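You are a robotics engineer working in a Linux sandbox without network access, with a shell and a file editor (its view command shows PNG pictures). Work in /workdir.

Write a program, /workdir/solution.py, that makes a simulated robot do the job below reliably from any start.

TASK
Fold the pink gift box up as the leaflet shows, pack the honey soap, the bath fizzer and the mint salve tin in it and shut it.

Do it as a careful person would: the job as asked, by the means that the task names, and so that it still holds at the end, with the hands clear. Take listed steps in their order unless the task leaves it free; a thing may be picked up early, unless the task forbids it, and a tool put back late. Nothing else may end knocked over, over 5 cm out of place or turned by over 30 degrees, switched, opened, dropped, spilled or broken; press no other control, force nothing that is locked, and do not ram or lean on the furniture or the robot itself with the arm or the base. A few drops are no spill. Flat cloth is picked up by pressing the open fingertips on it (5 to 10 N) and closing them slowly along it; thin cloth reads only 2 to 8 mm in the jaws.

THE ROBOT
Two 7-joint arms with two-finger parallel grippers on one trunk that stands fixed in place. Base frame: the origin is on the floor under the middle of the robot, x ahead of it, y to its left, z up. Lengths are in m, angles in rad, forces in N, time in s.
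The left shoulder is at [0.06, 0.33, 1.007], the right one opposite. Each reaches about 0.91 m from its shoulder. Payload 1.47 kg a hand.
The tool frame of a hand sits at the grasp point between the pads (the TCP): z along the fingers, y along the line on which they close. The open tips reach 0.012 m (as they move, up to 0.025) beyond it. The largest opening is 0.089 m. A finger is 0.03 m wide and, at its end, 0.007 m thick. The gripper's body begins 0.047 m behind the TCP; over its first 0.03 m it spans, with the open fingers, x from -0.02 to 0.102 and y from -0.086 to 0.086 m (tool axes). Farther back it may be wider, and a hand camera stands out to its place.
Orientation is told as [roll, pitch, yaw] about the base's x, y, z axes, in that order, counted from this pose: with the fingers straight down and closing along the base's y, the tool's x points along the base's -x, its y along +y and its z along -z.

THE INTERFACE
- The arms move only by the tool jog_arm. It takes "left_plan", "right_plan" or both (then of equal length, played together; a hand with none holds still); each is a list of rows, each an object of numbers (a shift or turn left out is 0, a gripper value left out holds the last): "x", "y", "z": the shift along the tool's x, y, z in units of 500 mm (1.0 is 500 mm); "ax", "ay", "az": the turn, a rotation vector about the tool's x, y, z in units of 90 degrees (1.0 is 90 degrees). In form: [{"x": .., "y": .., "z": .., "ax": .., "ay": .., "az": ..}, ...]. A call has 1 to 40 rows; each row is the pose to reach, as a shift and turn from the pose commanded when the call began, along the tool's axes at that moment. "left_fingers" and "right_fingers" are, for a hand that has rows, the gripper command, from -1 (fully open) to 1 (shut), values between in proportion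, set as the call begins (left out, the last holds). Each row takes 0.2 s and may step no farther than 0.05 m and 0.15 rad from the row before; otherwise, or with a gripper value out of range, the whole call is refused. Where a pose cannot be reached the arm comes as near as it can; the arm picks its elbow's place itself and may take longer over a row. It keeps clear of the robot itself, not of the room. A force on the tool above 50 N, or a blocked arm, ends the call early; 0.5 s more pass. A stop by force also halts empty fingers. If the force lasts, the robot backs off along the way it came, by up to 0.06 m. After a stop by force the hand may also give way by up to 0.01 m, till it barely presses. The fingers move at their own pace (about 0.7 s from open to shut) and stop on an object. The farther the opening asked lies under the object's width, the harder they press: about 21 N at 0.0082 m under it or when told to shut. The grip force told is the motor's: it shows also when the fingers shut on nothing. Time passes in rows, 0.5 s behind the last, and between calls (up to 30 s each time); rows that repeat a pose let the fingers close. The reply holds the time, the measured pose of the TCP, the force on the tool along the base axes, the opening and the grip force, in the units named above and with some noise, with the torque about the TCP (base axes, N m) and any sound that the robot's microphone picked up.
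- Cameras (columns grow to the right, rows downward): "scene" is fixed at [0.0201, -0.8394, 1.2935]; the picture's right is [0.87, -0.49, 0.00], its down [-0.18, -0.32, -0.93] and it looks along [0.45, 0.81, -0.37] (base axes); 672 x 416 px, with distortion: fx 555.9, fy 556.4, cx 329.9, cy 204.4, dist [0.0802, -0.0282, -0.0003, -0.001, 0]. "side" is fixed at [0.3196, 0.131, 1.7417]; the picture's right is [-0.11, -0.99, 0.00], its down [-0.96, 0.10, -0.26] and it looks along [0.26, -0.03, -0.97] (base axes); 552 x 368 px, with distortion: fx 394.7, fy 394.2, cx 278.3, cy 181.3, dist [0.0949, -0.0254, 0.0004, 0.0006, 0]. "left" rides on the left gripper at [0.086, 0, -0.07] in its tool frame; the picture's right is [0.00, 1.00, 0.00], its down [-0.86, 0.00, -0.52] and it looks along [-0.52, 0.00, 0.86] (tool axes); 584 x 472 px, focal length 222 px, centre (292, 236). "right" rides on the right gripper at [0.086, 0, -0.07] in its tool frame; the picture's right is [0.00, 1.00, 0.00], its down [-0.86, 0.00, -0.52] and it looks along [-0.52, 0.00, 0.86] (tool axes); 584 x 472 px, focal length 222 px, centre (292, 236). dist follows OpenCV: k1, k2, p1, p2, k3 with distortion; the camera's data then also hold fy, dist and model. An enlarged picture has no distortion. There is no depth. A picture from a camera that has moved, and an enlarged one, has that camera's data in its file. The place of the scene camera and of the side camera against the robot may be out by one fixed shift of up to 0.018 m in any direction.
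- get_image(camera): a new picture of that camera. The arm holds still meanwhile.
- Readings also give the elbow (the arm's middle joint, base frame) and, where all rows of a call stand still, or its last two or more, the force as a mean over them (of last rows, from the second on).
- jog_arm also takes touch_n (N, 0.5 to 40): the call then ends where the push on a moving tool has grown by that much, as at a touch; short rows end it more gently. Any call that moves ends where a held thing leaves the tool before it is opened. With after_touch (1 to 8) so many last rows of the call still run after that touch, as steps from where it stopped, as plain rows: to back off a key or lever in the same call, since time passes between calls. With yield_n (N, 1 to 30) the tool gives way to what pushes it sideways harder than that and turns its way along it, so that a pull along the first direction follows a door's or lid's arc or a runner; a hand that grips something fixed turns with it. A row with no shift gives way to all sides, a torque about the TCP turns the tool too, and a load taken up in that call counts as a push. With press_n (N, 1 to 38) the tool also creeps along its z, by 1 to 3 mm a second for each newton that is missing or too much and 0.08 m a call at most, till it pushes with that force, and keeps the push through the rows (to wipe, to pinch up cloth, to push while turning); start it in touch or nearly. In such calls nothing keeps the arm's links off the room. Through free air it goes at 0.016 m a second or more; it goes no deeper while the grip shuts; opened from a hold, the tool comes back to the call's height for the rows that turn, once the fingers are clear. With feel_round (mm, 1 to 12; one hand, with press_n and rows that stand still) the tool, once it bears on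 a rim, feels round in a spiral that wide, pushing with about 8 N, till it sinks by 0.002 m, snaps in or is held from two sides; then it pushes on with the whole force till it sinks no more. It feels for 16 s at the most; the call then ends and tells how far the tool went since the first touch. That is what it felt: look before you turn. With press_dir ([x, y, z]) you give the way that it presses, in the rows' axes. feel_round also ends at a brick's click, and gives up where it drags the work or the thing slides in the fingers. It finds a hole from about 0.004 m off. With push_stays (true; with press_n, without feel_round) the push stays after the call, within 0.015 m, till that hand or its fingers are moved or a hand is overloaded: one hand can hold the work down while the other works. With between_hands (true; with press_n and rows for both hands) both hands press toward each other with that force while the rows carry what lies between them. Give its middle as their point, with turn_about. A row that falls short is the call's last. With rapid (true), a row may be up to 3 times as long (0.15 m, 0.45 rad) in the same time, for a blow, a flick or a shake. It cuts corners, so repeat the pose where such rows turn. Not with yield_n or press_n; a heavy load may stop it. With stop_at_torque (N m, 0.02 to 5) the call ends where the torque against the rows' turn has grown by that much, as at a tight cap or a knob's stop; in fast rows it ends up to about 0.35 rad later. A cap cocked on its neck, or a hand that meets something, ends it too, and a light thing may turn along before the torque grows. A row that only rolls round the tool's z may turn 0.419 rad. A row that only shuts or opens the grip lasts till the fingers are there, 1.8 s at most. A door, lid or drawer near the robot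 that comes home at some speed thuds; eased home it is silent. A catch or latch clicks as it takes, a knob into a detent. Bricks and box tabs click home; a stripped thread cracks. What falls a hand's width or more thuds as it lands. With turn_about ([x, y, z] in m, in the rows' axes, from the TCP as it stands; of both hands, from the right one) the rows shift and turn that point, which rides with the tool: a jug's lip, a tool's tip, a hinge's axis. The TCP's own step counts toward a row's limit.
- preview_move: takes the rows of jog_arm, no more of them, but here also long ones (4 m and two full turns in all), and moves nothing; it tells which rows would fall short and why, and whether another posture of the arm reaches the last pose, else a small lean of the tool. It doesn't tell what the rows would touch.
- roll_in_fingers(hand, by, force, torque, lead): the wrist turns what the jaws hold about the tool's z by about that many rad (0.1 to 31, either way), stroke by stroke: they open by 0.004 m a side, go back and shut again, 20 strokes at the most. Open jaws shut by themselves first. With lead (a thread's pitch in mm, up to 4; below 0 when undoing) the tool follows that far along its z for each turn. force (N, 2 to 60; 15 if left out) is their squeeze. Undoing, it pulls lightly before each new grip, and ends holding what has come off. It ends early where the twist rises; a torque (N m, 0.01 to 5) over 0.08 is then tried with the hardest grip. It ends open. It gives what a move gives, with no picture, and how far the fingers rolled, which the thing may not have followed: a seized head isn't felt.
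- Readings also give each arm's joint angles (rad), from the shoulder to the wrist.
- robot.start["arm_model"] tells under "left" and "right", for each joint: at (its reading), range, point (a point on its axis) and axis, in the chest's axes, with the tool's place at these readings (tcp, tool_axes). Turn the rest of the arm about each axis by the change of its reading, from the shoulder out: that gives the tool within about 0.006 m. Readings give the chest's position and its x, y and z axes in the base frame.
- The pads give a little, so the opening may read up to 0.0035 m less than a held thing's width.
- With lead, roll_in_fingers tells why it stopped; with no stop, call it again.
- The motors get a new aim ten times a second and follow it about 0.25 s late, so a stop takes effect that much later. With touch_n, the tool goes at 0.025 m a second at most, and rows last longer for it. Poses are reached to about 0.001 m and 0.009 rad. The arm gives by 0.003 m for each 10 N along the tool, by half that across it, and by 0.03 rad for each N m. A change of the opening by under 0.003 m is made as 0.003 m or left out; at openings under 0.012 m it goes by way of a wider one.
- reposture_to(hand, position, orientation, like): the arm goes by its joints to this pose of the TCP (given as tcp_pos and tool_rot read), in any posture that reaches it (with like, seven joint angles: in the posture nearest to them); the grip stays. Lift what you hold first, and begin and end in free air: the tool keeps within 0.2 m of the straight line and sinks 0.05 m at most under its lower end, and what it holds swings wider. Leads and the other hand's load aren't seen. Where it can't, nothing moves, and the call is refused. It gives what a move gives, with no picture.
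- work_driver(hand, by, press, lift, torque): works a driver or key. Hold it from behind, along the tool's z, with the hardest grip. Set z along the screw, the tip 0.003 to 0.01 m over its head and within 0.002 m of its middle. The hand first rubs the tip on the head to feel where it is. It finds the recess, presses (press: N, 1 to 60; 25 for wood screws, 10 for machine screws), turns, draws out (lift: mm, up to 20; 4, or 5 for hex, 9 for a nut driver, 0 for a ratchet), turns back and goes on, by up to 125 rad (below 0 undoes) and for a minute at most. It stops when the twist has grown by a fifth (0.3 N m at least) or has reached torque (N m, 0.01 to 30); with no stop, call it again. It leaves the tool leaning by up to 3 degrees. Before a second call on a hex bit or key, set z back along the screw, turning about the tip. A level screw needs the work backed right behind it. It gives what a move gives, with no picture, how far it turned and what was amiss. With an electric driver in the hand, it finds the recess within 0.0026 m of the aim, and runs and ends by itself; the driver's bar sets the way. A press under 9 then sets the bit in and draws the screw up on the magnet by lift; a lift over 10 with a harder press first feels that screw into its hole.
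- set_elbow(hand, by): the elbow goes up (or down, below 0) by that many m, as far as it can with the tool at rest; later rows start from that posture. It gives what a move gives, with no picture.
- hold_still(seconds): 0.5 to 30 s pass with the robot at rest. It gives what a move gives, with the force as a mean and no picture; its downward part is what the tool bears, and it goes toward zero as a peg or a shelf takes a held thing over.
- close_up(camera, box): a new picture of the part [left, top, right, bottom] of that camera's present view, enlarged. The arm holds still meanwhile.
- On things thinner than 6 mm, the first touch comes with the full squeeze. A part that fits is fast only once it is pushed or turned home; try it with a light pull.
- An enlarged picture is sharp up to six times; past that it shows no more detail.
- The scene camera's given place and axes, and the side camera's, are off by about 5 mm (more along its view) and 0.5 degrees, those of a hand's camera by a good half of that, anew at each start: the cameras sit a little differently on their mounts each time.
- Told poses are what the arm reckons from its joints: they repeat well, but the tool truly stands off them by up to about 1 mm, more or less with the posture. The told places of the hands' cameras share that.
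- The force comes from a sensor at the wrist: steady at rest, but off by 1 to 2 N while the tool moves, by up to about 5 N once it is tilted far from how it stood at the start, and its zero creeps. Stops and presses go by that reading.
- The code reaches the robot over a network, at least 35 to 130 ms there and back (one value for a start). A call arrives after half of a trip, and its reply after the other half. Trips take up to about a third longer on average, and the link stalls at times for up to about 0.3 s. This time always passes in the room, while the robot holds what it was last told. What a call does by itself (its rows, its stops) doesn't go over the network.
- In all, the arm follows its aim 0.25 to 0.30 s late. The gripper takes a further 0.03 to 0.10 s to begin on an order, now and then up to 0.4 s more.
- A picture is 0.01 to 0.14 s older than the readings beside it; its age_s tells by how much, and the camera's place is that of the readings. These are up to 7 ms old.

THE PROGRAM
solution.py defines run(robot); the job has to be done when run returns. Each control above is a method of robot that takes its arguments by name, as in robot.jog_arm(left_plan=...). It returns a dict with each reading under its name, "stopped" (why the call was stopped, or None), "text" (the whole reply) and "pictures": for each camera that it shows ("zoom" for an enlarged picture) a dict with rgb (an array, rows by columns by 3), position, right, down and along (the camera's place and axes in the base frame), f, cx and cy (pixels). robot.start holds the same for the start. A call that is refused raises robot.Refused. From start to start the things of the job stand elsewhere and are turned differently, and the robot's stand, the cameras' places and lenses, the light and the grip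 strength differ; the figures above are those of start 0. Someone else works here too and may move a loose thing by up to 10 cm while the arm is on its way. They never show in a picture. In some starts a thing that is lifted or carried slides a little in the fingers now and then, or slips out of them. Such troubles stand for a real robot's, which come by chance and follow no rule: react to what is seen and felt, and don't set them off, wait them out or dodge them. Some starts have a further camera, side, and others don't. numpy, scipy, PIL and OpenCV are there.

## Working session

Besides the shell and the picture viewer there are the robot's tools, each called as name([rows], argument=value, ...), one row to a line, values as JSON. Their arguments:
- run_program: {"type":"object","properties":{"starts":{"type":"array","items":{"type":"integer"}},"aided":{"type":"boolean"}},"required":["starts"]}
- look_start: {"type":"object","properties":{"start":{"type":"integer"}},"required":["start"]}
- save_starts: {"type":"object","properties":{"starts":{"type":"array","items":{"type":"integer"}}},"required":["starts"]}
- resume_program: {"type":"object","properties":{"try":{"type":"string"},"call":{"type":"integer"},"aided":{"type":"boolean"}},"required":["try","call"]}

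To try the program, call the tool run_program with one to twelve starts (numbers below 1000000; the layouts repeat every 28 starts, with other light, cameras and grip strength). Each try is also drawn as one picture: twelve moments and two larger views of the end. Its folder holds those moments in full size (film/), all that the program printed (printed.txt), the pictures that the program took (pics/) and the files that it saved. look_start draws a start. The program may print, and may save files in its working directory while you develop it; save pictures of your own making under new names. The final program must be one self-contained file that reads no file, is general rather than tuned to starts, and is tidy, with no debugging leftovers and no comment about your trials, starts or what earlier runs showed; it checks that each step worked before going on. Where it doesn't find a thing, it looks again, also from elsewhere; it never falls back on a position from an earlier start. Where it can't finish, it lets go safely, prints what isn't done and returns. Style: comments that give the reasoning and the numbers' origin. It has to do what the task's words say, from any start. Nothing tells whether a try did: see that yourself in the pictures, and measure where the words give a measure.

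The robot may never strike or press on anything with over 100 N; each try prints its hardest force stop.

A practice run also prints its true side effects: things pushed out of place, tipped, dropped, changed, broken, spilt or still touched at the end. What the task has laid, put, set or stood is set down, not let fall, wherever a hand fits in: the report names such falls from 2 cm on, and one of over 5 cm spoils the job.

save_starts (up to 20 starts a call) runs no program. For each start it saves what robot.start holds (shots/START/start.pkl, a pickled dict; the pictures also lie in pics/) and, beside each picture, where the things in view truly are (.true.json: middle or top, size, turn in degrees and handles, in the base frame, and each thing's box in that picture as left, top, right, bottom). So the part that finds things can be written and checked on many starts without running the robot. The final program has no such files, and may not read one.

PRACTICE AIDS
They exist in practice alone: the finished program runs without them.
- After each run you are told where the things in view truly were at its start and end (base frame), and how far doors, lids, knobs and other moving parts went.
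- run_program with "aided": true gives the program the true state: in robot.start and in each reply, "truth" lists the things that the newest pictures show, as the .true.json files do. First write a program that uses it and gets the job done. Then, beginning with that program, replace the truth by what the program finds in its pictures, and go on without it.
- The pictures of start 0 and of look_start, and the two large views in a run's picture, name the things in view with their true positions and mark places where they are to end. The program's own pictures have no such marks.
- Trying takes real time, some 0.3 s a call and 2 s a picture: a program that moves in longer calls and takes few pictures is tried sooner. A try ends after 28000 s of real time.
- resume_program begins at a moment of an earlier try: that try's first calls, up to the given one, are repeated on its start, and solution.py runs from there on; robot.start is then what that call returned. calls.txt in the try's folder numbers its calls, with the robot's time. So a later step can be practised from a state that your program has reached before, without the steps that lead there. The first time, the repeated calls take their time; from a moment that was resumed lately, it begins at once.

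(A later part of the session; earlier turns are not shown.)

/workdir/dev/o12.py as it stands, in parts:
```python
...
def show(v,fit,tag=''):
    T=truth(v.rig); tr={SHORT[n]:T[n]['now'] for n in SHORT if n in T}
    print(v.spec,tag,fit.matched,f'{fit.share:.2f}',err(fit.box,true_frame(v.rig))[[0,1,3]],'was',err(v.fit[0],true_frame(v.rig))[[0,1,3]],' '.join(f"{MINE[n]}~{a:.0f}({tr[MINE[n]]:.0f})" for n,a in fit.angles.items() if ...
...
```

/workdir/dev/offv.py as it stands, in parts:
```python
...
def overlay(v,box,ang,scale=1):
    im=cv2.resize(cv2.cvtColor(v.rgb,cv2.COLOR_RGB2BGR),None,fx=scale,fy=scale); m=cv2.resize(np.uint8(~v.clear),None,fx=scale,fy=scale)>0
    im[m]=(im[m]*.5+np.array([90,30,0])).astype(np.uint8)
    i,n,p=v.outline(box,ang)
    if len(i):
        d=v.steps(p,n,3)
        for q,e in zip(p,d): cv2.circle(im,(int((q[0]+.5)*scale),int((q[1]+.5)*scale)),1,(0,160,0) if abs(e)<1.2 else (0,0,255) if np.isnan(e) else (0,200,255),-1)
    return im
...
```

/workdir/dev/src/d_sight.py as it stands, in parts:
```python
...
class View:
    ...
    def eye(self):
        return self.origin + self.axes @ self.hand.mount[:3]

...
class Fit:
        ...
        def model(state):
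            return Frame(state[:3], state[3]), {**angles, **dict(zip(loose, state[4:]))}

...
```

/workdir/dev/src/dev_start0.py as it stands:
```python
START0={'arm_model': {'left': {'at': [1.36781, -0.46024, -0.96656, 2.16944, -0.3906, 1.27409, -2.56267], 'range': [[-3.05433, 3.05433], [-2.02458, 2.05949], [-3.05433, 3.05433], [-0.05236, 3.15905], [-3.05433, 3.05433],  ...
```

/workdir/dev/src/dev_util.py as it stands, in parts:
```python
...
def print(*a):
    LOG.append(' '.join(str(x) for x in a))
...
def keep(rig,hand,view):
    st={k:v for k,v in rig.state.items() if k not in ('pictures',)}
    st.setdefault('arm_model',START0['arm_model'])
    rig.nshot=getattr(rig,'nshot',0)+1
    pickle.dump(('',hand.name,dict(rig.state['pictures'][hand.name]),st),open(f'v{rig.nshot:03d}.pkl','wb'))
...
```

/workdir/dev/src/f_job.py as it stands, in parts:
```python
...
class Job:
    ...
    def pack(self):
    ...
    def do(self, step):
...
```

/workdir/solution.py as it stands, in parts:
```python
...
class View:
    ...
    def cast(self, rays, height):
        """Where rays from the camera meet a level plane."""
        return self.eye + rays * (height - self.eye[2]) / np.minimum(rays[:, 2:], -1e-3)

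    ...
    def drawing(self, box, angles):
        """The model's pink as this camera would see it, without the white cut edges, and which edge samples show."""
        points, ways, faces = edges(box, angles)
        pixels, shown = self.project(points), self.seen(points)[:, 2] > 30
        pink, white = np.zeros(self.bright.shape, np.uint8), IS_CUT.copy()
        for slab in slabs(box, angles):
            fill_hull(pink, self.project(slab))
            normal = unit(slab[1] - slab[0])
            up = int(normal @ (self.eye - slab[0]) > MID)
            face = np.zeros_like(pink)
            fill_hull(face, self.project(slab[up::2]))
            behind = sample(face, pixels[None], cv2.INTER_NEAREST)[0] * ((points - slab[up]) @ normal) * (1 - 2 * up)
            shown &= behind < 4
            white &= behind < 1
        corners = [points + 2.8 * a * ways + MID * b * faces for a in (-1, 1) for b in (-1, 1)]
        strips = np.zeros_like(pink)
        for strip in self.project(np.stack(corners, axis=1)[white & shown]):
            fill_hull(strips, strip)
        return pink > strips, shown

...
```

resume_program(try="057_start31", call=735, aided=true)

```text
start 31: the program ran to its end; ended at 1554 s after 79 calls; force stops 0; side effects: none; picture: runs/059_start31/film.png
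truly, at the start (base frame, m): pink gift box middle [0.568, 0.19, 0.741], turned 51.0 degrees; honey soap middle [0.633, -0.13, 0.75], turned 81.0 degrees; pink gift box inside top [0.566, 0.192, 0.743], turned 51.0 degrees; bath fizzer middle [0.541, -0.274, 0.75], turned -53.0 degrees; mint salve tin middle [0.548, -0.064, 0.749], turned -116.0 degrees; pink gift box left back ear middle [0.416, 0.172, 0.741], turned to 0.0 degrees (shut 90.0, open 0.0); pink gift box left lid wing middle [0.341, 0.246, 0.741], turned to 0.0 degrees (shut 90.0, open 0.0); pink gift box back wall middle [0.486, 0.258, 0.741], turned to -0.0 degrees (shut 90.0, open 0.0); pink gift box lid middle [0.408, 0.322, 0.741], turned to -0.0 degrees (shut 90.0, open 0.0); pink gift box left side middle [0.497, 0.104, 0.741], turned to 0.0 degrees (shut 90.0, open 0.0); pink gift box left front ear middle [0.58, 0.036, 0.741], turned to -0.0 degrees (shut 90.0, open 0.0); pink gift box right back ear middle [0.556, 0.343, 0.741], turned to 0.0 degrees (shut 90.0, open 0.0); pink gift box lid flap middle [0.333, 0.383, 0.741], turned to -0.0 degrees (shut 90.0, open 0.0); pink gift box right lid wing middle [0.469, 0.402, 0.741], turned to 0.0 degrees (shut 90.0, open 0.0); pink gift box right side middle [0.638, 0.276, 0.741], turned to -0.0 degrees (shut 90.0, open 0.0); pink gift box front wall middle [0.65, 0.123, 0.741], turned to -0.0 degrees (shut 90.0, open 0.0)
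truly, at the end (base frame, m): pink gift box middle [0.517, 0.097, 0.741], turned 0.0 degrees; honey soap middle [0.481, 0.092, 0.753], turned 90.0 degrees; pink gift box inside top [0.517, 0.099, 0.743], turned 0.0 degrees; bath fizzer middle [0.553, 0.07, 0.753], turned 7.0 degrees; pink gift box left back ear middle [0.458, 0.176, 0.766], turned to 89.4 degrees (shut 90.0, open 0.0); pink gift box back wall middle [0.517, 0.18, 0.766], turned to 87.5 degrees (shut 90.0, open 0.0); pink gift box lid middle [0.517, 0.104, 0.791], turned to 92.0 degrees (shut 90.0, open 0.0); pink gift box left lid wing middle [0.434, 0.101, 0.772], turned to 87.7 degrees (shut 90.0, open 0.0); pink gift box left side middle [0.43, 0.098, 0.766], turned to 89.2 degrees (shut 90.0, open 0.0); pink gift box wall top middle [0.516, 0.019, 0.791], turned to 85.7 degrees (shut 90.0, open 0.0); pink gift box right lid wing middle [0.599, 0.101, 0.772], turned to 87.8 degrees (shut 90.0, open 0.0); pink gift box front wall middle [0.516, 0.015, 0.766], turned to 89.4 degrees (shut 90.0, open 0.0); pink gift box right side middle [0.603, 0.097, 0.766], turned to 89.5 degrees (shut 90.0, open 0.0); pink gift box inner wall middle [0.516, 0.022, 0.767], turned to 93.4 degrees (shut 90.0, open 0.0); pink gift box lid flap middle [0.516, 0.027, 0.772], turned to 87.6 degrees (shut 90.0, open 0.0)
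truly, parts that move: pink gift box left back ear turns from 90 (shut) to 0 (open) degrees: 0 at the start, 0 to 90 on the way, 89.4 at the end; pink gift box left lid wing turns from 90 (shut) to 0 (open) degrees: 0 at the start, 0 to 87.7 on the way, 87.7 at the end; pink gift box back wall turns from 90 (shut) to 0 (open) degrees: -0 at the start, -0 to 90.5 on the way, 87.5 at the end; pink gift box lid turns from 90 (shut) to 0 (open) degrees: -0 at the start, -2.1 to 92 on the way, 92 at the end; pink gift box left side turns from 90 (shut) to 0 (open) degrees: 0 at the start, 0 to 89.2 on the way, 89.2 at the end; pink gift box left front ear turns from 90 (shut) to 0 (open) degrees: -0 at the start, -0 to 89.6 on the way, 89.6 at the end; pink gift box right back ear turns from 90 (shut) to 0 (open) degrees: 0 at the start, 0 to 90 on the way, 89.4 at the end; pink gift box lid flap turns from 90 (shut) to 0 (open) degrees: -0 at the start, -0 to 105.4 on the way, 87.6 at the end
TROUBLE shut_lid  RBE=87 LBE=86
DONE
```

```bash
cd /workdir && grep "wall l\|spread\|ajar" runs/059_start31/log.txt | tail -6 | cut -c1-110
cat > dev/src/a_geom.py <<'E'
"""Folds the pink gift box as its leaflet shows, packs the soap, the fizzer and the tin in it and shuts it.

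The box is a one-piece mailer of 3 mm corrugated card. Three of its properties shape the whole method:

- Its creases spring back, so each panel is bent well past square and held there (see at_rest).
- It is so light that a push on one panel only slides it, or bends a weaker crease. Panels are therefore pinched
  and twisted about their crease, with the table taking the reaction, or the other hand holds the box down.
- Lying flat, it offers nothing to pinch. The first panels are raised by a fingertip's friction on their cut edge.

Only the hand cameras are used. A model of the blank is fitted to their pictures, which gives the box's place and
the angles of its creases. The two arms disagree by a few millimetres, so each hand looks for itself before it acts.
Every step ends with a check. If that fails, both hands let go, the box is found anew and the step is taken up
from the state it is seen to be in.

Lengths are in mm, angles in degrees and forces in N; they become the robot's own units only where it is called.
A pose is a pair: the TCP's place, and a matrix whose columns are the tool's axes.
"""
import re
from contextlib import suppress

import cv2
import numpy as np
from scipy.spatial.transform import Rotation

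# ---------------------------------------------------------------------------------------------------------------------
# Geometry, and the shape of the arms and hands
# ---------------------------------------------------------------------------------------------------------------------

HANDS = ('left', 'right')
X, Y, Z = np.eye(3)
TOOL_AT_ZERO = np.diag([-1.0, 1.0, -1.0])  # the tool's axes when roll, pitch and yaw read 0
OPEN = 89                                  # the gripper's largest opening


def vec(*v):
    return np.array(v, float)


def unit(v):
    return np.asarray(v, float) / np.linalg.norm(v)


def sind(a):
    return np.sin(np.radians(a))


def cosd(a):
    return np.cos(np.radians(a))


def turn(axis, degrees):
    return cv2.Rodrigues(unit(axis) * np.radians(degrees))[0]


def tool(z, x):
    """The tool's axes with the fingers along z and the camera on the side toward x."""
    z = unit(z)
    x = unit(np.asarray(x, float) - z * np.dot(x, z))
    return np.column_stack([x, np.cross(z, x), z])


def upright(heading):
    """Fingers straight down, with the camera on the side that this heading (counted from x) points to."""
    return tool(-Z, vec(cosd(heading), sind(heading), 0))


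def tip_reach(width):
    """How far the tips stand beyond the TCP. They swing on 55 mm links: 12 mm out when open, 25 mm at the most."""
    return np.sqrt(55.0 ** 2 - (width / 2 - 9.0) ** 2) - 30.1


def fingertip(rot, toward, width):
    """In the tool's frame, the inner edge of that fingertip which lies farther toward a direction."""
    return vec(0, np.sign(rot[:, 1] @ toward) * width / 2, tip_reach(width))


def placed(point, rot, on_tool):
    """The pose that brings a point of the tool to a point in the room."""
    return np.asarray(point, float) - rot @ np.asarray(on_tool, float), rot


def raised(pose, height):
    return pose[0] + height * Z, pose[1]


def backed(pose, by):
    """The pose drawn back along the fingers."""
    return pose[0] - by * pose[1][:, 2], pose[1]


class Frame:
    """Where a thing lies on the table: the middle of its underside, and its turn about the vertical."""

    def __init__(self, origin, yaw):
        self.origin, self.yaw = np.array(origin, float), float(yaw)
        self.rot = turn(Z, yaw)

    def tipped(self, pivot, degrees):
        """The frame tipped about its own x through a pivot."""
        frame = Frame(self.origin, self.yaw)
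        frame.rot = self.rot @ turn(X, degrees)
        frame.origin = self.point(pivot) - frame.rot @ pivot
        return frame

    def point(self, p):
        return np.asarray(p, float) @ self.rot.T + self.origin

    def local(self, p):
        return (np.asarray(p, float) - self.origin) @ self.rot

    def pose(self, point, rot, on_tool=(0, 0, 0)):
        return placed(self.point(point), self.rot @ rot, on_tool)


def between(start, goal):
    """Frames from one to another, no more than 15 mm and 4 degrees apart."""
    count = 2 + int(max(abs(goal.yaw - start.yaw) / 4, np.linalg.norm(goal.origin - start.origin) / 15))
    return [Frame(start.origin + t * (goal.origin - start.origin), start.yaw + t * (goal.yaw - start.yaw))
            for t in np.linspace(0, 1, count)]


class Chain:
    """An arm's kinematics, from the model that the robot gives. Joint angles are in rad.

    Left to itself, the arm may take a posture in which a long twist runs into a joint's limit. So postures are
    chosen here, as near as can be to REST: elbow up, wrist bent forward and all rolls in mid range.
    """
    REST = vec(0.3, 0.1, 0.0, 1.7, 0.0, 1.4, 0.0)
    WEIGHT = vec(0.3, 1.0, 3.0, 0.3, 1.0, 0.3, 0.1)  # the upper arm's roll counts most: it swings the elbow sideways

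    def __init__(self, model, chest, axes):
        axes, chest = np.array(axes, float).T, 1000 * np.array(chest)
        self.at = np.array(model['at'])
        self.low, self.high = np.array(model['range']).T
        self.points = 1000 * np.array(model['point']) @ axes.T + chest
        self.axes = np.array([unit(axes @ a) for a in model['axis']])
        self.tcp = 1000 * axes @ model['tcp'] + chest
        self.rot = Rotation.from_matrix(axes @ np.array(model['tool_axes']).T).as_matrix()

    def forward(self, q):
        """The TCP, the tool's axes, and each joint's point and axis."""
        rot, shift, points, axes = np.eye(3), np.zeros(3), [], []
        for point, axis, angle in zip(self.points, self.axes, q - self.at):
            points.append(rot @ point + shift)
            axes.append(rot @ axis)
            rot = rot @ cv2.Rodrigues(axis * angle)[0]
            shift = points[-1] - rot @ point
        return rot @ self.tcp + shift, rot @ self.rot, np.array(points), np.array(axes)

    def solve(self, pose, q, relax=40):
        """Damped least squares from q: the joint angles, and by how much they miss (1 rad counts as 300 mm).

        For the first relax rounds the arm's spare freedom is drawn toward REST.
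        """
        q = np.array(q, float)
        for i in range(relax + 20):
            p, rot, points, axes = self.forward(q)
            miss = np.r_[pose[0] - p, 300 * cv2.Rodrigues(pose[1] @ rot.T)[0].ravel()]
            if i >= relax and np.linalg.norm(miss) < 0.1:
                break
            jac = np.vstack([np.cross(axes, p - points).T, 300 * axes.T])
            inverse = jac.T @ np.linalg.inv(jac @ jac.T + 100 * np.eye(6))
            step = inverse @ miss
            if i < relax:
                pull = 0.2 * self.WEIGHT * (self.REST - q)
                step += pull - inverse @ (jac @ pull)
            step *= min(1.0, 0.4 / max(np.abs(step).max(), 1e-9))
            q = np.clip(q + step, self.low + 0.03, self.high - 0.03)
        return q, np.linalg.norm(miss)

    def posture(self, pose):
        """The easiest posture for a pose. The last roll can go either way round, so it is begun from three sides."""
        found = [self.solve(pose, np.r_[self.REST[:6], roll]) for roll in (-2.0, 0.0, 2.0)]
        return min(found, key=lambda f: f[1] + self.WEIGHT @ (f[0] - self.REST) ** 2)


def hand_blocks(width):
    """The hand as blocks (ranges of the tool's x, y and z), measured on the gripper.

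    First the camera, its bracket, the block opposite it, the body and the wrist; then for each finger its
    plate (31 x 6.3 mm), the rib on its back, its link and its knuckle.
    """
    tip, half = tip_reach(width), width / 2
    blocks = [(72, 109, -15, 15, -102, -63), (38, 80, -7, 7, -132, -88), (-61, -25, -18, 18, -118, -79),
              (-25, 25, -52, 52, -100, -47), (-38, 38, -52, 52, -250, -100)]
    for x, y0, y1, z0, z1 in ((15.5, half, half + 6.3, tip - 43, tip),
                              (8.3, half, half + 12.7, tip - 43, tip - 9),
                              (14, 0.75 * half, half + 22, -50, tip - 43),
                              (10, half, 51 + 0.4 * width, -55 - 0.35 * width, tip - 56)):
        blocks += [(-x, x, y0, y1, z0, z1), (-x, x, -y1, -y0, z0, z1)]
    return np.array(blocks, float).reshape(-1, 3, 2)


def block_points(block, spacing):
    """Points on a block's faces."""
    lines = [np.linspace(a, b, int((b - a) / spacing) + 2) for a, b in block]
    grid = np.stack(np.meshgrid(*lines), -1).reshape(-1, 3)
    return grid[np.any((grid == block[:, 0]) | (grid == block[:, 1]), axis=1)]


def hand_points(pose, width, spacing):
    return np.vstack([block_points(b, spacing) for b in hand_blocks(width)]) @ pose[1].T + pose[0]


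def gap_to_hand(points, pose, width):
    """How near the nearest of the points comes to a hand in this pose."""
    local = ((points - pose[0]) @ pose[1])[:, None]
    blocks = hand_blocks(width)
    outside = np.maximum(np.maximum(blocks[:, :, 0] - local, local - blocks[:, :, 1]), 0)
    return np.sqrt((outside ** 2).sum(-1).min())
E
cat > dev/src/b_motion.py <<'E'


# ---------------------------------------------------------------------------------------------------------------------
# Moving the hands
# ---------------------------------------------------------------------------------------------------------------------

class Trouble(Exception):
    """A step has not gone as it should."""


class Refusal(Trouble):
    """The arm cannot make a move; nothing was hit."""


def check(condition, complaint):
    if not condition:
        raise Trouble(complaint)


class Hand:
    """One arm with its gripper and its camera.

    aim is the pose last commanded, from which the robot counts the rows of the next call. loaded tells that the
    fingers are meant to hold something. cast and mount are the camera's colour cast and its offset from its told place.
    """
    GIVE = 0.6  # mm for each N by which the commanded pose stays below the true one after a press

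    def __init__(self, rig, name):
        self.rig, self.name, self.chain = rig, name, rig.chains[name]
        self.side = 1 if name == 'left' else -1
        self.aim = self.pose
        self.loaded = False
        self.cast, self.mount = None, np.zeros(6)

    def read(self, key):
        return np.array(self.rig.state[f'{self.name}_{key}'])

    @property
    def pose(self):
        return (1000 * self.read('tcp_pos'),
                Rotation.from_euler('xyz', self.read('tool_rot')).as_matrix() @ TOOL_AT_ZERO)

    @property
    def width(self):
        return 1000 * float(self.read('width'))

    @property
    def force(self):
        return self.read('contact_force')

    def where(self, on_tool):
        p, rot = self.pose
        return p + rot @ np.asarray(on_tool, float)

    def look(self):
        picture = self.rig.call('get_image', camera=self.name)['pictures'][self.name]
        keep(self.rig, self, None)  # DEV
        return View(self, picture)

    def attitude(self, rot):
        """A tool's lean from upright (a rotation vector) and its heading.

        The heading is counted from where this arm's last joint meets its limit, so that no turn passes through there.
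        """
        axis = np.cross(-Z, rot[:, 2])
        lean = axis * np.arccos(np.clip(-rot[2, 2], -1, 1)) / max(np.linalg.norm(axis), 1e-9)
        x, y, _ = cv2.Rodrigues(-lean)[0] @ rot[:, 0]
        least = -200 if self.side > 0 else -135
        return np.r_[lean, (np.degrees(np.arctan2(y, x)) - least) % 360 + least]

    def in_reach(self, pose):
        """A quick test, with lengths from the arm's model.

        The wrist bends 247 mm behind the TCP and 76 mm off the tool's axis. That point lies 649 mm from the shoulder
        when the arm is stretched, and about 240 mm when it is folded.
        """
        x, y, z = (self.chain.points[0] - pose[0]) @ pose[1] + 247 * Z
        return 240 < np.hypot(np.hypot(x, y) - 76, z) < 640

    def drawn_in(self, pose):
        """The pose, shifted level toward the shoulder as far as it takes to bring it within reach."""
        inward = unit((self.chain.points[0] - pose[0]) * (1, 1, 0))
        return next(filter(self.in_reach, [(pose[0] + by * inward, pose[1]) for by in range(0, 400, 10)]), pose)

    def can_take(self, pose):
        """Whether the arm reaches a pose with 0.6 rad of its last joint's range to spare."""
        if not self.in_reach(pose):
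            return False
        posture, miss = self.chain.posture(pose)
        return miss < 1 and abs(posture[6]) < 2.5

    def row(self, pose):
        """A pose as a row of jog_arm: from the aim, along the tool's axes, in units of 500 mm and 90 degrees."""
        p, rot = self.aim
        shift = rot.T @ (pose[0] - p) / 500
        twist = cv2.Rodrigues(rot.T @ pose[1])[0].ravel() / (np.pi / 2)
        return dict(zip(('x', 'y', 'z', 'ax', 'ay', 'az'), np.r_[shift, twist].tolist()))

    def false_alarm(self, stop):
        """Half-open fingers that card pries apart count as holding it, and the robot stops when they come free."""
        return 'held thing' in stop and not self.loaded

    def follow(self, *poses, step=35.0, swing=7.0, opening=None, rest=0, may_stop=False, **options):
        """Go through poses in rows of at most step and swing (0.2 s each), then stand for rest rows.

        Tells whether the end was reached. A stop on the way is Trouble unless may_stop is set.
        """
        path, last = [], self.aim
        for p, rot in poses:
            twist = cv2.Rodrigues(last[1].T @ rot)[0].ravel()
            count = int(np.ceil(max(np.linalg.norm(p - last[0]) / step,
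                                    np.degrees(np.linalg.norm(twist)) / swing, 1)))
            path += [(last[0] + (p - last[0]) * t, last[1] @ cv2.Rodrigues(twist * t)[0])
                     for t in np.arange(1, count + 1) / count]
            last = p, rot
        path += [last] * rest
        if opening is not None:
            options[f'{self.name}_fingers'] = float(np.clip(1 - 2 * opening / OPEN, -1, 1))
        false_alarms = 0
        while path:
            part = path[:40]  # the most that one call takes
            reply = self.rig.call('jog_arm', **{f'{self.name}_plan': [self.row(p) for p in part]}, **options)
            stop = reply['stopped'] or ('out of reach' if 'out of reach' in reply['text'] else None)
            if not stop:
                self.aim, path = part[-1], path[40:]
                continue
            self.aim = self.pose
            if self.false_alarm(stop) and false_alarms < 4:
                print('ALARM', stop[:60])  # DEV
                false_alarms += 1
                done = re.search(r'row (\d+)', stop)
                path = path[int(done.group(1)) - 1 if done else 0:]
            elif may_stop:
                return False
            else:
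                print('STOP', stop[:200], self.pose[0], self.force, self.read('joint angles'))  # DEV
                raise (Trouble if reply['stopped'] else Refusal)(f'the {self.name} hand was stopped ({stop})')
        return True

    def shift(self, by, **options):
        return self.follow((self.aim[0] + np.asarray(by, float), self.aim[1]), **options)

    def grip(self, opening):
        self.follow(opening=opening, rest=3)

    def approach(self, pose):
        """The last stretch to a pose, guarded: brushing past card takes less than 12 N, landing on it more."""
        self.follow(pose, step=5, touch_n=12)

    def touch(self, by, newtons=3.0):
        """Creep on until something is felt; tells whether it was. A moving tool's reading is off by up to 2 N."""
        return not self.shift(by, step=2.5, touch_n=newtons, may_stop=True)

    def press(self, newtons, rows=8, shift=(0, 0, 0)):
        """Press straight down, and go on pressing while the other hand works."""
        self.shift(shift, rest=rows, press_n=newtons, push_stays=True, press_dir=(self.aim[1].T @ -Z).tolist())
        self.aim = self.pose

    def let_up(self, by):
        """End a press, and rise by so much more."""
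        self.shift((by + self.GIVE * max(self.force[2], 0)) * Z)
        self.aim = self.pose

    def sweep(self, pose, **options):
        """Straight to a pose, turning the way round that the wrist allows."""
        start, end = (np.r_[p, self.attitude(rot)] for p, rot in (self.aim, pose))
        count = 2 + int(max(abs(end[6] - start[6]) / 20, np.linalg.norm(end[3:6] - start[3:6]) / 0.35))
        way = np.linspace(start, end, count)[1:]
        return self.follow(*[(w[:3], cv2.Rodrigues(w[3:6])[0] @ upright(w[6])) for w in way], **options)

    def travel(self, pose, then=(), height=0):
        """Through free air, by way of height, to a pose, in a posture that also suits the poses that follow."""
        if self.aim[0][2] < height - 1:
            with suppress(Refusal):  # where a joint's limit ends the rise, the move by the joints gets clear of it
                self.follow(self.drawn_in(raised(self.aim, height - self.aim[0][2])))
        above = raised(pose, max(height - pose[0][2], 0))
        poses = [above, *then]
        posture = self.chain.posture(poses[-1])[0]
        for earlier in poses[-2::-1]:
            posture = self.chain.solve(earlier, posture, relax=5)[0]
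        angles = Rotation.from_matrix(above[1] @ TOOL_AT_ZERO.T).as_euler('xyz')
        try:
            stop = self.rig.call('reposture_to', hand=self.name, position=(above[0] / 1000).tolist(),
                                 orientation=angles.tolist(), like=posture.tolist())['stopped']
        except Refusal:
            print('REFUSED', above[0])  # DEV
            self.sweep(above)
        else:
            self.aim = self.pose if stop else above
            if stop and self.false_alarm(stop):
                self.sweep(above)
            elif stop:
                raise Trouble(f'the {self.name} hand was stopped ({stop})')
        if above[0][2] > pose[0][2]:
            self.follow(pose)


class Rig:
    """The robot, its newest readings, and the number of clicks that its microphone has heard."""

    def __init__(self, robot):
        self.robot, self.state, self.clicks = robot, dict(robot.start), 0
        start = robot.start
        start = start if 'arm_model' in start else START0  # DEV
        self.chains = {h: Chain(start['arm_model'][h], start['chest position'], start['chest axes']) for h in HANDS}
        self.hands = self.left, self.right = [Hand(self, h) for h in HANDS]

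    def call(self, control, **arguments):
        try:
            reply = getattr(self.robot, control)(**arguments)
        except self.robot.Refused as refusal:
            raise Refusal(str(refusal)) from refusal
        self.state.update(reply)
        self.ncall = getattr(self, 'ncall', 0) + 1  # DEV
        self.clicks += sum(line.count('click') for line in reply['text'].split('\n') if 'heard' in line)
        return reply

    def wait(self, seconds):
        self.call('hold_still', seconds=seconds)
E
cat > dev/src/c_blank.py <<'E'


# ---------------------------------------------------------------------------------------------------------------------
# The model of the box
# ---------------------------------------------------------------------------------------------------------------------
# The box's frame lies under the middle of its base, with the sides toward +-x, the front wall toward -y and the lid
# toward +y. All sizes are measured on the flat blank. A crease's angle is 0 when flat and 90 when folded square.
# Parts that come in pairs are named (name, s), where s is the sign of their x.

HALF_X, HALF_Y = 86.5, 81.5  # from the middle of the base to its creases
EAR_Y = 78.2                 # the ears' creases are set in by the card's thickness
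WALL = 49.1                  # the walls' height
MID = 1.5                    # half the card's thickness: it bends about its middle layer

SIDE, FRONT_EAR, BACK_EAR, WING = ({s: (name, s) for s in (-1, 1)}
                                   for name in ('side', 'front ear', 'back ear', 'wing'))

# The front wall is double: 'front' is its outer half, 'rim' the narrow top and 'inner' the half that carries the tabs.
# These are the shapes in which its three creases rest after the first curl, and after a roll that was broken off.
CURLED = {'front': 25, 'rim': 26, 'inner': 12}
HALF_ROLLED = {'front': 52, 'rim': 48, 'inner': 55}
SHUT = {'back': 90, 'lid': 90, 'flap': 90}


def at_rest(angle):
    """Where a crease of this card comes to rest after it has been held at an angle for about 10 s.

    It is elastic up to 17 degrees and keeps 68 % of what is beyond that, so staying square takes about 149 degrees.
    """
    return 0.68 * (angle - 17)


def likely_shapes(crease):
    """The shapes that work on a crease may leave behind, whether or not it came off; the untouched one first."""
    if crease == 'front':
        return [dict.fromkeys(CURLED, 0), CURLED, HALF_ROLLED]
    if crease == 'lid':
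        sprung = ((20, 0, 70), (37, 0, 70), (50, 0, 70), (50, 25, 70), (50, 48, 70), (70, 55, 70), (85, 65, 70),
                  (88, 78, 90), (88, 85, 20))
        return [dict(zip(SHUT, angles)) for angles in sprung] + [SHUT]
    ear = -10, 30, 60, 87
    angles = {'side': (0, 15, 45, 70, 88), 'front ear': ear, 'back ear': ear, 'back': (0, 12, 19, 26, 33, 40, 47),
              'wing': (0, 45, 70, 88), 'flap': (0, 25, 48, 70)}
    return [{crease: angle} for angle in angles[crease if isinstance(crease, str) else crease[0]]]


def cut_panels():
    """name: (parent, point on its crease, way out from the crease, outline), all on the flat blank."""
    def across(y0, x0, y1, x1):
        return [(-x0, y0), (x0, y0), (x1, y1), (-x1, y1)]

    panels = {'base': (None, None, None, across(-HALF_Y, HALF_X, HALF_Y, HALF_X)),
              'front': ('base', -HALF_Y * Y, -Y, across(-HALF_Y, 88.5, -130.6, 88.5)),
              'rim': ('front', -130.6 * Y, -Y, across(-130.6, 84, -137.3, 84)),
              'inner': ('rim', -137.3 * Y, -Y, across(-137.3, 84, -184.2, 81)),
              'back': ('base', HALF_Y * Y, Y, across(HALF_Y, HALF_X, 130.6, HALF_X)),
              'lid': ('back', 130.6 * Y, Y, across(130.6, 82.3, 284, 82.3)),
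              'flap': ('lid', 284 * Y, Y, across(284, 77, 324.5, 65.5))}
    side = [(HALF_X, -EAR_Y), (135.7, -EAR_Y), (135.7, EAR_Y), (HALF_X, EAR_Y)]
    front_ear = [(90, -EAR_Y), (134.2, -EAR_Y), (134.2, -116.5), (124.5, -137.5), (90, -137.5)]
    back_ear = [(89.5, EAR_Y), (133.5, EAR_Y), (133.5, 116), (124, 135.5), (89.5, 135.5)]
    wing = [(82.3 + s, 137.3 + s * s / 36.5) for s in np.linspace(0, 40.5, 6)] + [(122.8, 262), (82.3, 277)]
    for s in (-1, 1):
        for name, parent, crease, out, outline in ((SIDE[s], 'base', s * HALF_X * X, s * X, side),
                                                   (FRONT_EAR[s], SIDE[s], -EAR_Y * Y, -Y, front_ear),
                                                   (BACK_EAR[s], SIDE[s], EAR_Y * Y, Y, back_ear),
                                                   (WING[s], 'lid', s * 82.3 * X, s * X, wing)):
            panels[name] = parent, crease, out, [(s * x, y) for x, y in outline]
    return panels


PANELS = cut_panels()


def folded(name, angles):
    """Turn and shift that take a panel from the flat blank to its place at these crease angles."""
    parent, crease, out, _ = PANELS[name]
    if parent is None:
        return np.eye(3), np.zeros(3)
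    rot, shift = folded(parent, angles)
    bend, crease = turn(np.cross(out, Z), angles.get(name, 0)), crease + MID * Z
    return rot @ bend, shift + rot @ (crease - bend @ crease)


def pinch(box, angles, name, spot, way, camera):
    """The pose of a hand that pinches a panel.

    The tips' spot, the fingers' way and the camera's side are told on the flat blank, so the pose follows the panel
    as it folds, and a series of such poses twists it about its crease.
    """
    rot, shift = folded(name, angles)
    return box.pose(rot @ vec(*spot, MID) + shift, rot @ tool(way, camera), (0, 0, tip_reach(2 * MID)))


def edge_samples(outline):
    corners = np.c_[outline, np.full(len(outline), MID)]
    samples = []
    for a, b in zip(corners, np.roll(corners, -1, axis=0)):
        count = int(np.linalg.norm(b - a) / 5)
        samples += [(a + (b - a) * (i + 0.5) / count, unit(b - a), Z) for i in range(count)]
    return np.array(samples)


def is_cut(x, y):
    """An edge that belongs to one panel alone is cut, and shows the card's white core; one shared is a crease."""
    return sum(cv2.pointPolygonTest(np.float32(panel[3]), (x, y), True) > -0.2 for panel in PANELS.values()) == 1


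EDGE_SAMPLES = {name: edge_samples(panel[3]) for name, panel in PANELS.items()}
IS_CUT = np.array([is_cut(x, y) for samples in EDGE_SAMPLES.values() for x, y, _ in samples[:, 0]])


def edges(box, angles):
    """Points every 5 mm along all panels' edges, the edges' directions and the panels' normals."""
    parts = []
    for name, samples in EDGE_SAMPLES.items():
        rot, shift = folded(name, angles)
        parts.append(samples @ (box.rot @ rot).T + np.outer((1, 0, 0), box.point(shift)))
    return np.vstack(parts).transpose(1, 0, 2)


def slabs(box, angles):
    """For each panel, the corners of its two faces, lower and upper in turn."""
    for name, panel in PANELS.items():
        rot, shift = folded(name, angles)
        yield box.point(np.array([(x, y, z) for x, y in panel[3] for z in (0, 2 * MID)]) @ rot.T + shift)
E
sed -i 's/whether or not it came off; the untouched one first\./whether or not it came off; the least folded first./' dev/src/c_blank.py
```

```text
787 wall l -1,94,67 F0,1,-0 w29.7 RBE=89 LBE=89 BW=86 LID=60 box=516,92,741,0,0 
788 spread l -0,88,72 F0,0,-0 w44.8 BW=83 LID=62 
789 spread l 0,79,73 F0,0,-0 w59.9 LID=64 
790 spread l -0,69,75 F0,0,-0 w74.8  
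791 spread l -0,59,74 F0,0,-0 w88.8  
792 ajar l -0,55,70 F0,-0,0 w88.8 BW=85 LID=73 box=517,92,741,0,0 
```

```bash
cd /workdir && cat > dev/src/d_sight.py <<'E'


# ---------------------------------------------------------------------------------------------------------------------
# Seeing
# ---------------------------------------------------------------------------------------------------------------------
# Colours are log ratios (red / green and blue / green) less those of the grey table, which takes out shade, exposure
# and the camera's cast. On that scale the card's red is about 0.25, and that of the table 0.

IS_PINK = 0.11

# The share of the model's outline that a picture confirms. In the right place it is 0.7 or more, even in a close view
# with panels edge-on. A box shifted along one of its edges still agrees along that edge, which can make up nearly 0.6.
SURE, LIKELY, PASSABLE = 0.8, 0.62, 0.45

# How far a hand's camera may sit from its told place, by the robot's data: mm across and along the view, then degrees.
MOUNT_DOUBT = [3, 3, 7, 0.3, 0.3, 0.3]


def sample(image, pixels, mode=cv2.INTER_LINEAR):
    pixels = np.clip(pixels, -99, 9999).astype(np.float32)
    return cv2.remap(image, pixels[..., 0], pixels[..., 1], mode, borderValue=0)


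def fill_hull(image, pixels):
    if len(pixels) > 2:
        hull = cv2.convexHull(np.round(8 * np.clip(pixels, -3000, 3000)).astype(np.int32))
        cv2.fillConvexPoly(image, hull, 1, shift=3)


def filled(like, contours):
    return cv2.drawContours(np.zeros(like.shape, np.uint8), contours, -1, 1, -1) > 0


def grown(mask, by):
    disc = cv2.getStructuringElement(cv2.MORPH_ELLIPSE, (2 * by + 1,) * 2)
    return cv2.dilate(mask.astype(np.uint8), disc) > 0


class View:
    """A hand camera's picture. clear marks the pixels that count: not the robot, and not too dark to have a colour."""

    def __init__(self, hand, picture):
        self.hand = hand
        self.origin = 1000 * np.array(picture['position'])
        self.axes = np.column_stack([picture[k] for k in ('right', 'down', 'along')])
        self.focal, self.centre = picture['f'], vec(picture['cx'], picture['cy']) - 0.5
        red, green, blue = np.log(cv2.GaussianBlur(np.float32(picture['rgb']), (0, 0), 0.7) + 1).transpose(2, 0, 1)
        self.bright, self.red, self.blue = green, red - green, blue - green
        self.clear = ~grown(self.robot_in_view() | (np.maximum(red, green) < np.log(50)), 2)
        if hand.cast is None:  # the first picture is taken above the table
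            table = self.plain_patches(0.13, 0.18)[0]
            hand.cast = np.median(self.red[table]), np.median(self.blue[table])
        self.red -= hand.cast[0]
        self.blue -= hand.cast[1]
        # Wood and the soap are reddish too, but lack the card's blue (0.04), and the fizzer has too much of it.
        self.pink = np.clip(self.red - np.maximum(abs(self.blue - 0.04) - 0.07, 0), 0, 0.3)

    def plain_patches(self, red, blue):
        """The even regions that are grey to within these limits, the one most squarely below the camera first."""
        plain = np.hypot(*np.gradient(cv2.GaussianBlur(self.bright, (0, 0), 1.0))) < 0.013
        plain &= self.clear & (abs(self.red) < red) & (abs(self.blue) < blue)
        labels = cv2.connectedComponents(cv2.morphologyEx(np.uint8(plain), cv2.MORPH_OPEN, np.ones((3, 3))))[1]
        rays = self.rays(np.indices(labels.shape)[::-1].reshape(2, -1).T)
        steep = np.bincount(labels.ravel(), (rays[:, 2] / np.linalg.norm(rays, axis=1)) ** 8)[1:]
        return [labels == 1 + i for i in np.argsort(-steep)[:6]]

    def seen(self, points, mount=None):
        """Points in the camera's own frame, corrected for how it sits on its mount."""
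        mount = self.hand.mount if mount is None else mount
        return ((points - self.origin) @ self.axes - mount[:3]) @ cv2.Rodrigues(np.radians(mount[3:]))[0]

    def project(self, points, mount=None):
        seen = self.seen(points, mount)
        return self.centre + self.focal * seen[..., :2] / np.maximum(seen[..., 2:], 1)

    def rays(self, pixels):
        rays = np.c_[(pixels - self.centre) / self.focal, np.ones(len(pixels))]
        return rays @ cv2.Rodrigues(np.radians(self.hand.mount[3:]))[0].T @ self.axes.T

    @property
    def eye(self):
        return self.origin + self.axes @ self.hand.mount[:3]

    def on_level(self, rays, height):
        """Where rays from the camera meet a level plane."""
        return self.eye + rays * (height - self.eye[2]) / np.minimum(rays[:, 2:], -1e-3)

    def from_above(self, image, grid):
        """The picture laid out on a grid of points on the table."""
        return sample(np.float32(image), self.project(grid)) * (self.seen(grid)[..., 2] > 30)

    def robot_in_view(self):
        """What the hands and the arms (taken as 70 mm in radius) hide. A camera doesn't see itself or its bracket."""
        mask = np.zeros(self.bright.shape, np.uint8)
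        for hand in self.hand.rig.hands:
            (p, rot), blocks = hand.pose, hand_blocks(hand.width)
            for block in blocks[2:] if hand is self.hand else blocks:
                points = block_points(block, 10) @ rot.T + p
                fill_hull(mask, self.project(points[self.seen(points)[:, 2] > 5]))
            joints = hand.chain.forward(hand.read('joint angles'))[2]
            links = np.vstack([np.linspace(joints[a], joints[b], 12) for a, b in ((1, 3), (3, 5))])
            for (u, v), depth in zip(self.project(links), self.seen(links)[:, 2]):
                if depth > 60:
                    cv2.circle(mask, (int(u), int(v)), int(self.focal * 70 / depth), 1, -1)
        return mask > 0

    def drawing(self, box, angles):
        """The model's pink as this camera would see it, without the white cut edges, and which edge samples show."""
        points, ways, faces = edges(box, angles)
        pixels, shown = self.project(points), self.seen(points)[:, 2] > 30
        pink, white = np.zeros(self.bright.shape, np.uint8), IS_CUT.copy()
        for slab in slabs(box, angles):
            fill_hull(pink, self.project(slab))
            normal = unit(slab[1] - slab[0])
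            up = int(normal @ (self.eye - slab[0]) > MID)
            face = np.zeros_like(pink)
            fill_hull(face, self.project(slab[up::2]))
            # How deep each sample lies behind this panel's near face; a panel's own samples lie MID behind it.
            behind = sample(face, pixels[None], cv2.INTER_NEAREST)[0] * ((points - slab[up]) @ normal) * (1 - 2 * up)
            shown &= behind < 4
            white &= behind < 1
        corners = [points + 2.8 * a * ways + MID * b * faces for a in (-1, 1) for b in (-1, 1)]
        strips = np.zeros_like(pink)
        for strip in self.project(np.stack(corners, axis=1)[white & shown]):
            fill_hull(strips, strip)
        return pink > strips, shown

    def mismatch(self, box, angles):
        """Pink that sticks out of the model by over 5 px, and other colours inside it, as a share of its area.

        Only pink that is joined to the box counts, since the leaflet's drawings are pink too.
        """
        drawn = self.drawing(box, angles)[0]
        pink = (self.pink > IS_PINK) & self.clear
        patches = cv2.connectedComponents(np.uint8(drawn | pink))[1]
        stray = np.isin(patches, patches[drawn]) & ~grown(drawn, 5)
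        bare = ~grown(~drawn | pink | ~self.clear, 2)
        return (stray.sum() + bare.sum()) / max(drawn.sum(), 1)

    def outline(self, box, angles):
        """The edge samples at which the model's pink ends in this picture: their indices, outward normals and pixels.

        At a crease the pink ends at the card's outermost face. At a cut edge it ends at the face toward the camera,
        and, where the white core shows wide enough, once more on the far side of that.
        """
        points, ways, faces = edges(box, angles)
        pink, shown = self.drawing(box, angles)
        middle = self.project(points)
        along = self.project(points + ways) - middle
        across = along[:, ::-1] * (1, -1) / np.maximum(np.linalg.norm(along, axis=1), 1e-6)[:, None]
        thick = abs(np.sum((self.project(points + MID * faces) - middle) * across, axis=1))
        front = np.sign(np.sum(faces * (self.eye - points), axis=1))[:, None]
        to_front = np.sum((self.project(points + MID * faces * front) - middle) * across, axis=1)
        found = []
        for sign in (1, -1):
            normals, ends = sign * across, np.where(IS_CUT, sign * to_front, thick)
            for offset, allowed in ((ends, shown), (-ends, shown & IS_CUT & (ends > 1.5))):
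                pixels = middle + normals * offset[:, None]
                line = pixels[:, None] + normals[:, None] * vec(-4, -2, 2, 3.5)[:, None]
                usable = allowed & (sample(np.uint8(pink), line, cv2.INTER_NEAREST) == (1, 1, 0, 0)).all(axis=1)
                usable &= sample(np.uint8(self.clear), line, cv2.INTER_NEAREST).all(axis=1)
                found.append((np.flatnonzero(usable), normals[usable], pixels[usable]))
        return [np.concatenate(part) for part in zip(*found)]

    def pink_ends(self, pixels, normals, reach):
        """How many px along each normal the pink ends in the picture (nan where it doesn't within reach).

        An 8 px window slides along in half pixels. The sharpest step wins, the nearer one among equals, and the
        colour in the window's middle 5.5 px then places the step to a fraction of a pixel.
        """
        offsets = np.arange(-reach - 4, reach + 4.1, 0.5)
        line = pixels[:, None] + normals[:, None] * offsets[:, None]
        windows = np.lib.stride_tricks.sliding_window_view(sample(self.pink, line), 17, axis=1)
        inside, outside = windows[..., :5].mean(-1), windows[..., 12:].mean(-1)
        sharp = windows[..., 4:8].mean(-1) - windows[..., 9:13].mean(-1)
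        sharp = np.where((inside > 0.12) & (outside < 0.09), sharp - 0.03 * abs(offsets[8:-8]) / reach, 0)
        pick = np.arange(len(pixels)), sharp.argmax(axis=1)
        share = (windows[pick][:, 3:14].mean(-1) - outside[pick]) / np.maximum(inside[pick] - outside[pick], 0.01)
        return np.where(sharp[pick] > 0.04, offsets[8 + pick[1]] + 5.5 * (share - 0.5), np.nan)


class Fit:
    """The model of the box fitted to pictures by its outline, starting from a place that is roughly right.

    loose gives the creases that may change and by how much; height says the same of the table's height. For the hands
    in mounts, the camera's offset is fitted and set as well. The results are box, angles, matched (the number of
    outline samples within 2 px), score (those less all the others) and share (see SURE).
    """

    def __init__(self, views, box, angles, loose=None, mounts=(), height=0.01):
        loose = loose or {}
        start = np.r_[box.origin, box.yaw, [angles.get(n, 0) for n in loose], *[h.mount for h in mounts]]
        doubt = np.r_[15, 15, height, 5, list(loose.values()), MOUNT_DOUBT * len(mounts)]
        first_mount = 4 + len(loose)

        def model(state):
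            return Frame(state[:3], state[3]), {**angles, **dict(zip(loose, state[4:]))}

        def mount(state, hand):
            return state[first_mount + 6 * mounts.index(hand):][:6] if hand in mounts else hand.mount

        state = start.copy()
        for reach in (16, 12, 8, 5, 3, 3):  # Gauss-Newton rounds, with an ever narrower search for the edges
            states = [state] + [state + 0.1 * e for e in np.eye(len(state))]
            points = [edges(*model(s))[0] for s in states]
            rows, misses = [np.zeros((0, len(state)))], [np.zeros(0)]
            for view in views:
                index, normals, pixels = view.outline(*model(state))
                if len(index):
                    moved = np.array([view.project(p[index], mount(s, view.hand)) for p, s in zip(points, states)])
                    rows.append(np.sum((moved[1:] - moved[0]) * normals, axis=2).T / 0.1)
                    misses.append(view.pink_ends(pixels, normals, reach))
            rows, misses = np.vstack(rows), np.concatenate(misses)
            found = np.isfinite(misses)
            rows, misses, step = rows[found], misses[found], np.zeros(len(state))
            for _ in range(4):
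                # Outliers lose their weight. Neighbours err together, so 25 samples count as one that is good to 1 px.
                weights = 0.04 / (1 + ((misses - rows @ step) / (0.3 * reach)) ** 2) ** 2
                information = rows.T @ (rows * weights[:, None]) + np.diag(doubt ** -2)
                step = np.linalg.solve(information, rows.T @ (weights * misses) + (start - state) / doubt ** 2)
            state += step
            for hand in mounts:
                hand.mount = mount(state, hand).copy()
        self.box, self.angles = model(state)
        errors = abs(misses - rows @ step)
        self.matched = int(np.sum(errors < 2))
        self.score = 2 * self.matched - len(found)
        self.share = np.sum(errors < 4) / len(found) if self.matched >= 25 else 0.0


def match(views, masks, solids, near, yaws, radius, cell, size):
    """The frame within radius of near at which the solids' outlines best cover the masks, and how well they do.

    The masks are laid out on the table in cells. Outlines (of up to size from their middle) are slid over them; the
    mask's colour counts for an outline inside it, and against it in a band round it. A full cover gives about 1.
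    """
    half, span, height = int(size / cell), int(radius / cell), near.origin[2]
    x, y = np.meshgrid(*[cell * np.arange(-half - span, half + span + 1)] * 2)
    grid = near.origin + np.dstack([x, y, 0 * x])
    evidence = [v.from_above(v.clear * np.where(m, 1, -1), grid) for v, m in zip(views, masks)]
    best = -np.inf, near, 0
    for yaw in yaws:
        score, area = 0, 1
        for view, colour in zip(views, evidence):
            shadow = np.zeros((2 * half + 1,) * 2, np.uint8)
            for solid in solids(Frame(near.origin, yaw)):
                fill_hull(shadow, (view.on_level(solid - view.eye, height) - near.origin)[:, :2] / cell + half)
            template = np.float32(shadow + 0.5 * (shadow - 1.0 * grown(shadow, 7)))
            score += cv2.matchTemplate(colour, template, cv2.TM_CCORR)
            area += shadow.sum()
        if score.max() > best[0]:
            row, column = np.unravel_index(score.argmax(), score.shape)
            best = score.max(), Frame(grid[row + half, column + half], yaw), score.max() / area
    return best[1:]


def search_box(views, angles, near, yaws, radius):
    """The rough place of the box in a given shape, good enough to start a Fit from."""
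    masks = [view.pink > IS_PINK for view in views]
    return match(views, masks, lambda frame: slabs(frame, angles), near, yaws, radius, 4.0, 400)[0]


class Good:
    """One of the things to pack.

    size is its length, width and height. hue is its colour's direction in the plane of red and blue, and vivid two
    thirds of that colour's strength in dull light, which tells it from pale things such as beige furniture. berth is
    its place in the box. frame is where it was last seen or put, and hold the hand's heading and lean while it is held.
    """

    def __init__(self, name, size, hue, vivid, berth):
        self.name, self.size, self.hue, self.vivid, self.berth = name, vec(*size), hue, vivid, berth
        self.round, self.frame, self.hold = size[0] == size[1], None, None
        self.radius = size[0] / 2 if self.round else np.hypot(*size[:2]) / 2

    def solid(self, frame):
        angles = np.arange(0, 360, 15)
        ring = np.c_[cosd(angles), sind(angles)] if self.round else vec((1, 1), (1, -1), (-1, -1), (-1, 1))
        return [frame.point([(*corner, z) for corner in ring * self.size[:2] / 2 for z in (0, self.size[2])])]

    def in_berth(self, box):
        return Frame(box.point((*self.berth, 2 * MID)), box.yaw + 90)

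    def overlap(self, frame, other, its_frame):
        """The area that this good and another would share."""
        shapes = [cv2.convexHull(np.float32(g.solid(f)[0][:, :2])) for g, f in ((self, frame), (other, its_frame))]
        return cv2.intersectConvexConvex(*shapes)[0]

    def blobs(self, view, strength, core=0.0):
        """The outlines of patches that have this good's hue at a given strength, and a fifth of them at core."""
        along = view.red * cosd(self.hue) + view.blue * sind(self.hue)
        across = view.blue * cosd(self.hue) - view.red * sind(self.hue)
        mask = np.uint8(view.clear & (along > strength) & (abs(across) < 0.025 + 0.2 * along))
        mask = cv2.morphologyEx(mask, cv2.MORPH_CLOSE, np.ones((3, 3)))
        for blob in cv2.findContours(mask, cv2.RETR_EXTERNAL, cv2.CHAIN_APPROX_SIMPLE)[0]:
            if cv2.contourArea(blob) > 10 and np.percentile(along[filled(mask, [blob])], 80) > core:
                yield blob

    def find(self, views, height):
        """Its frame on a table of this height, or None unless about half of it shows.

        Strong patches of a fitting area are the candidates. The outline is matched to a weaker mask, which takes in
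        the soap's pale ends. A find counts for less the farther it is from the camera and from the last known place.
        """
        best = 0.45, None
        for view in views:
            for blob in self.blobs(view, 0.13, self.vivid):
                rim = view.on_level(view.rays(cv2.convexHull(blob)[:, 0]), height + self.size[2] / 2)
                middle = vec(*(rim.min(0) + rim.max(0))[:2] / 2, height)
                away = np.linalg.norm(middle - view.origin)
                if 900 < cv2.contourArea(np.float32(rim[:, :2])) < 7000 and away < 650:
                    frame, share = match([view], [filled(view.clear, list(self.blobs(view, 0.055)))], self.solid,
                                         Frame(middle, 0), [0] if self.round else range(0, 180, 2), 20, 1.0, 75)
                    moved = np.linalg.norm(middle - self.frame.origin) if self.frame else 0
                    best = max(best, (share - away / 4000 - moved / 2000, frame), key=lambda b: b[0])
        self.share = best[0]  # DEV
        return best[1]


def the_goods():
    """The berths leave room along the box's x for the fingers, and along the walls for the lid's wings and flap."""
    return [Good('honey soap', (75, 46, 20), -76, 0.3, (-36, 0)),
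            Good('mint salve tin', (47, 47, 19), -127, 0.15, (35, 31)),
            Good('bath fizzer', (50, 50, 20), 57, 0.2, (35, -26))]
E
cat > dev/src/e_room.py <<'E'


class Table:
    """A map of the table's top, in 4 mm cells over all that the arms can reach.

    edge is the x of its front edge. to_obstacle tells how far each place is from things that stand up, such as the
    leaflet and the robot's own stand (out to x = 185); to_rim, how far it is from anything but free table.
    """
    CORNER, CELL, SHAPE = vec(150, -600), 4.0, (360, 215)

    def __init__(self, views, box, goods):
        x, y = np.meshgrid(*[self.CELL * np.arange(n) for n in self.SHAPE[::-1]])
        self.grid = np.dstack([x, y, 0 * x]) + np.r_[self.CORNER, box.origin[2]]
        loose = grown(self.painted([*slabs(box, {}), *[g.solid(g.frame)[0] for g in goods]]), 6)
        bare = np.zeros(self.SHAPE, bool)
        for view in views:
            for patch in view.plain_patches(0.03, 0.04):
                patch = view.from_above(patch, self.grid) > 0.5
                if np.sum(patch & loose) > 100:  # the table is the plain grey that the box and the goods lie on
                    bare |= patch
        # The edge is where most rows of the map turn to bare table. Plain patches stop about 8 mm short of it.
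        begins = np.sum(bare[:, 1:] & ~bare[:, :-1] & ~loose[:, 1:], axis=0)
        self.edge = self.grid[0, 1 + np.convolve(begins, (1, 1, 1), 'same').argmax(), 0] - 8
        # Whatever is neither counts as an obstacle, unseen parts included, but not specks under 24 mm.
        foreign = cv2.morphologyEx(np.uint8(~bare & ~loose), cv2.MORPH_OPEN, np.ones((6, 6))) > 0
        behind_edge = self.grid[..., 0] > self.edge + 16
        self.to_obstacle = self.distances(foreign & behind_edge | (self.grid[..., 0] < 185))
        self.to_rim = self.distances(foreign | ~behind_edge)

    def painted(self, shapes):
        mask = np.zeros(self.SHAPE, np.uint8)
        for shape in shapes:
            fill_hull(mask, (shape[:, :2] - self.CORNER) / self.CELL)
        return mask > 0

    def distances(self, mask):
        return self.CELL * cv2.distanceTransform(np.uint8(~mask), cv2.DIST_L2, 5)

    def read(self, layer, points):
        """A layer's values under points; OpenCV takes them only in lots of under 32768."""
        points = np.asarray(points)[..., :2].reshape(-1, 1, 2)
        return np.concatenate([sample(layer, (part - self.CORNER) / self.CELL)[:, 0]
                               for part in np.array_split(points, len(points) // 30000 + 1)])
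E
sed -i 's/d=v.steps(p,n,3)/d=v.pink_ends(p,n,3)/' dev/offv.py; sed -n '/def look_round/,/def calibrate/p' dev/src/f_job.py | head -5
```

```text
    def look_round(self):
        views = []
        for ahead in (520, 590, 440):
            for heading in (85, -90):
                for hand in self.rig.hands:
```

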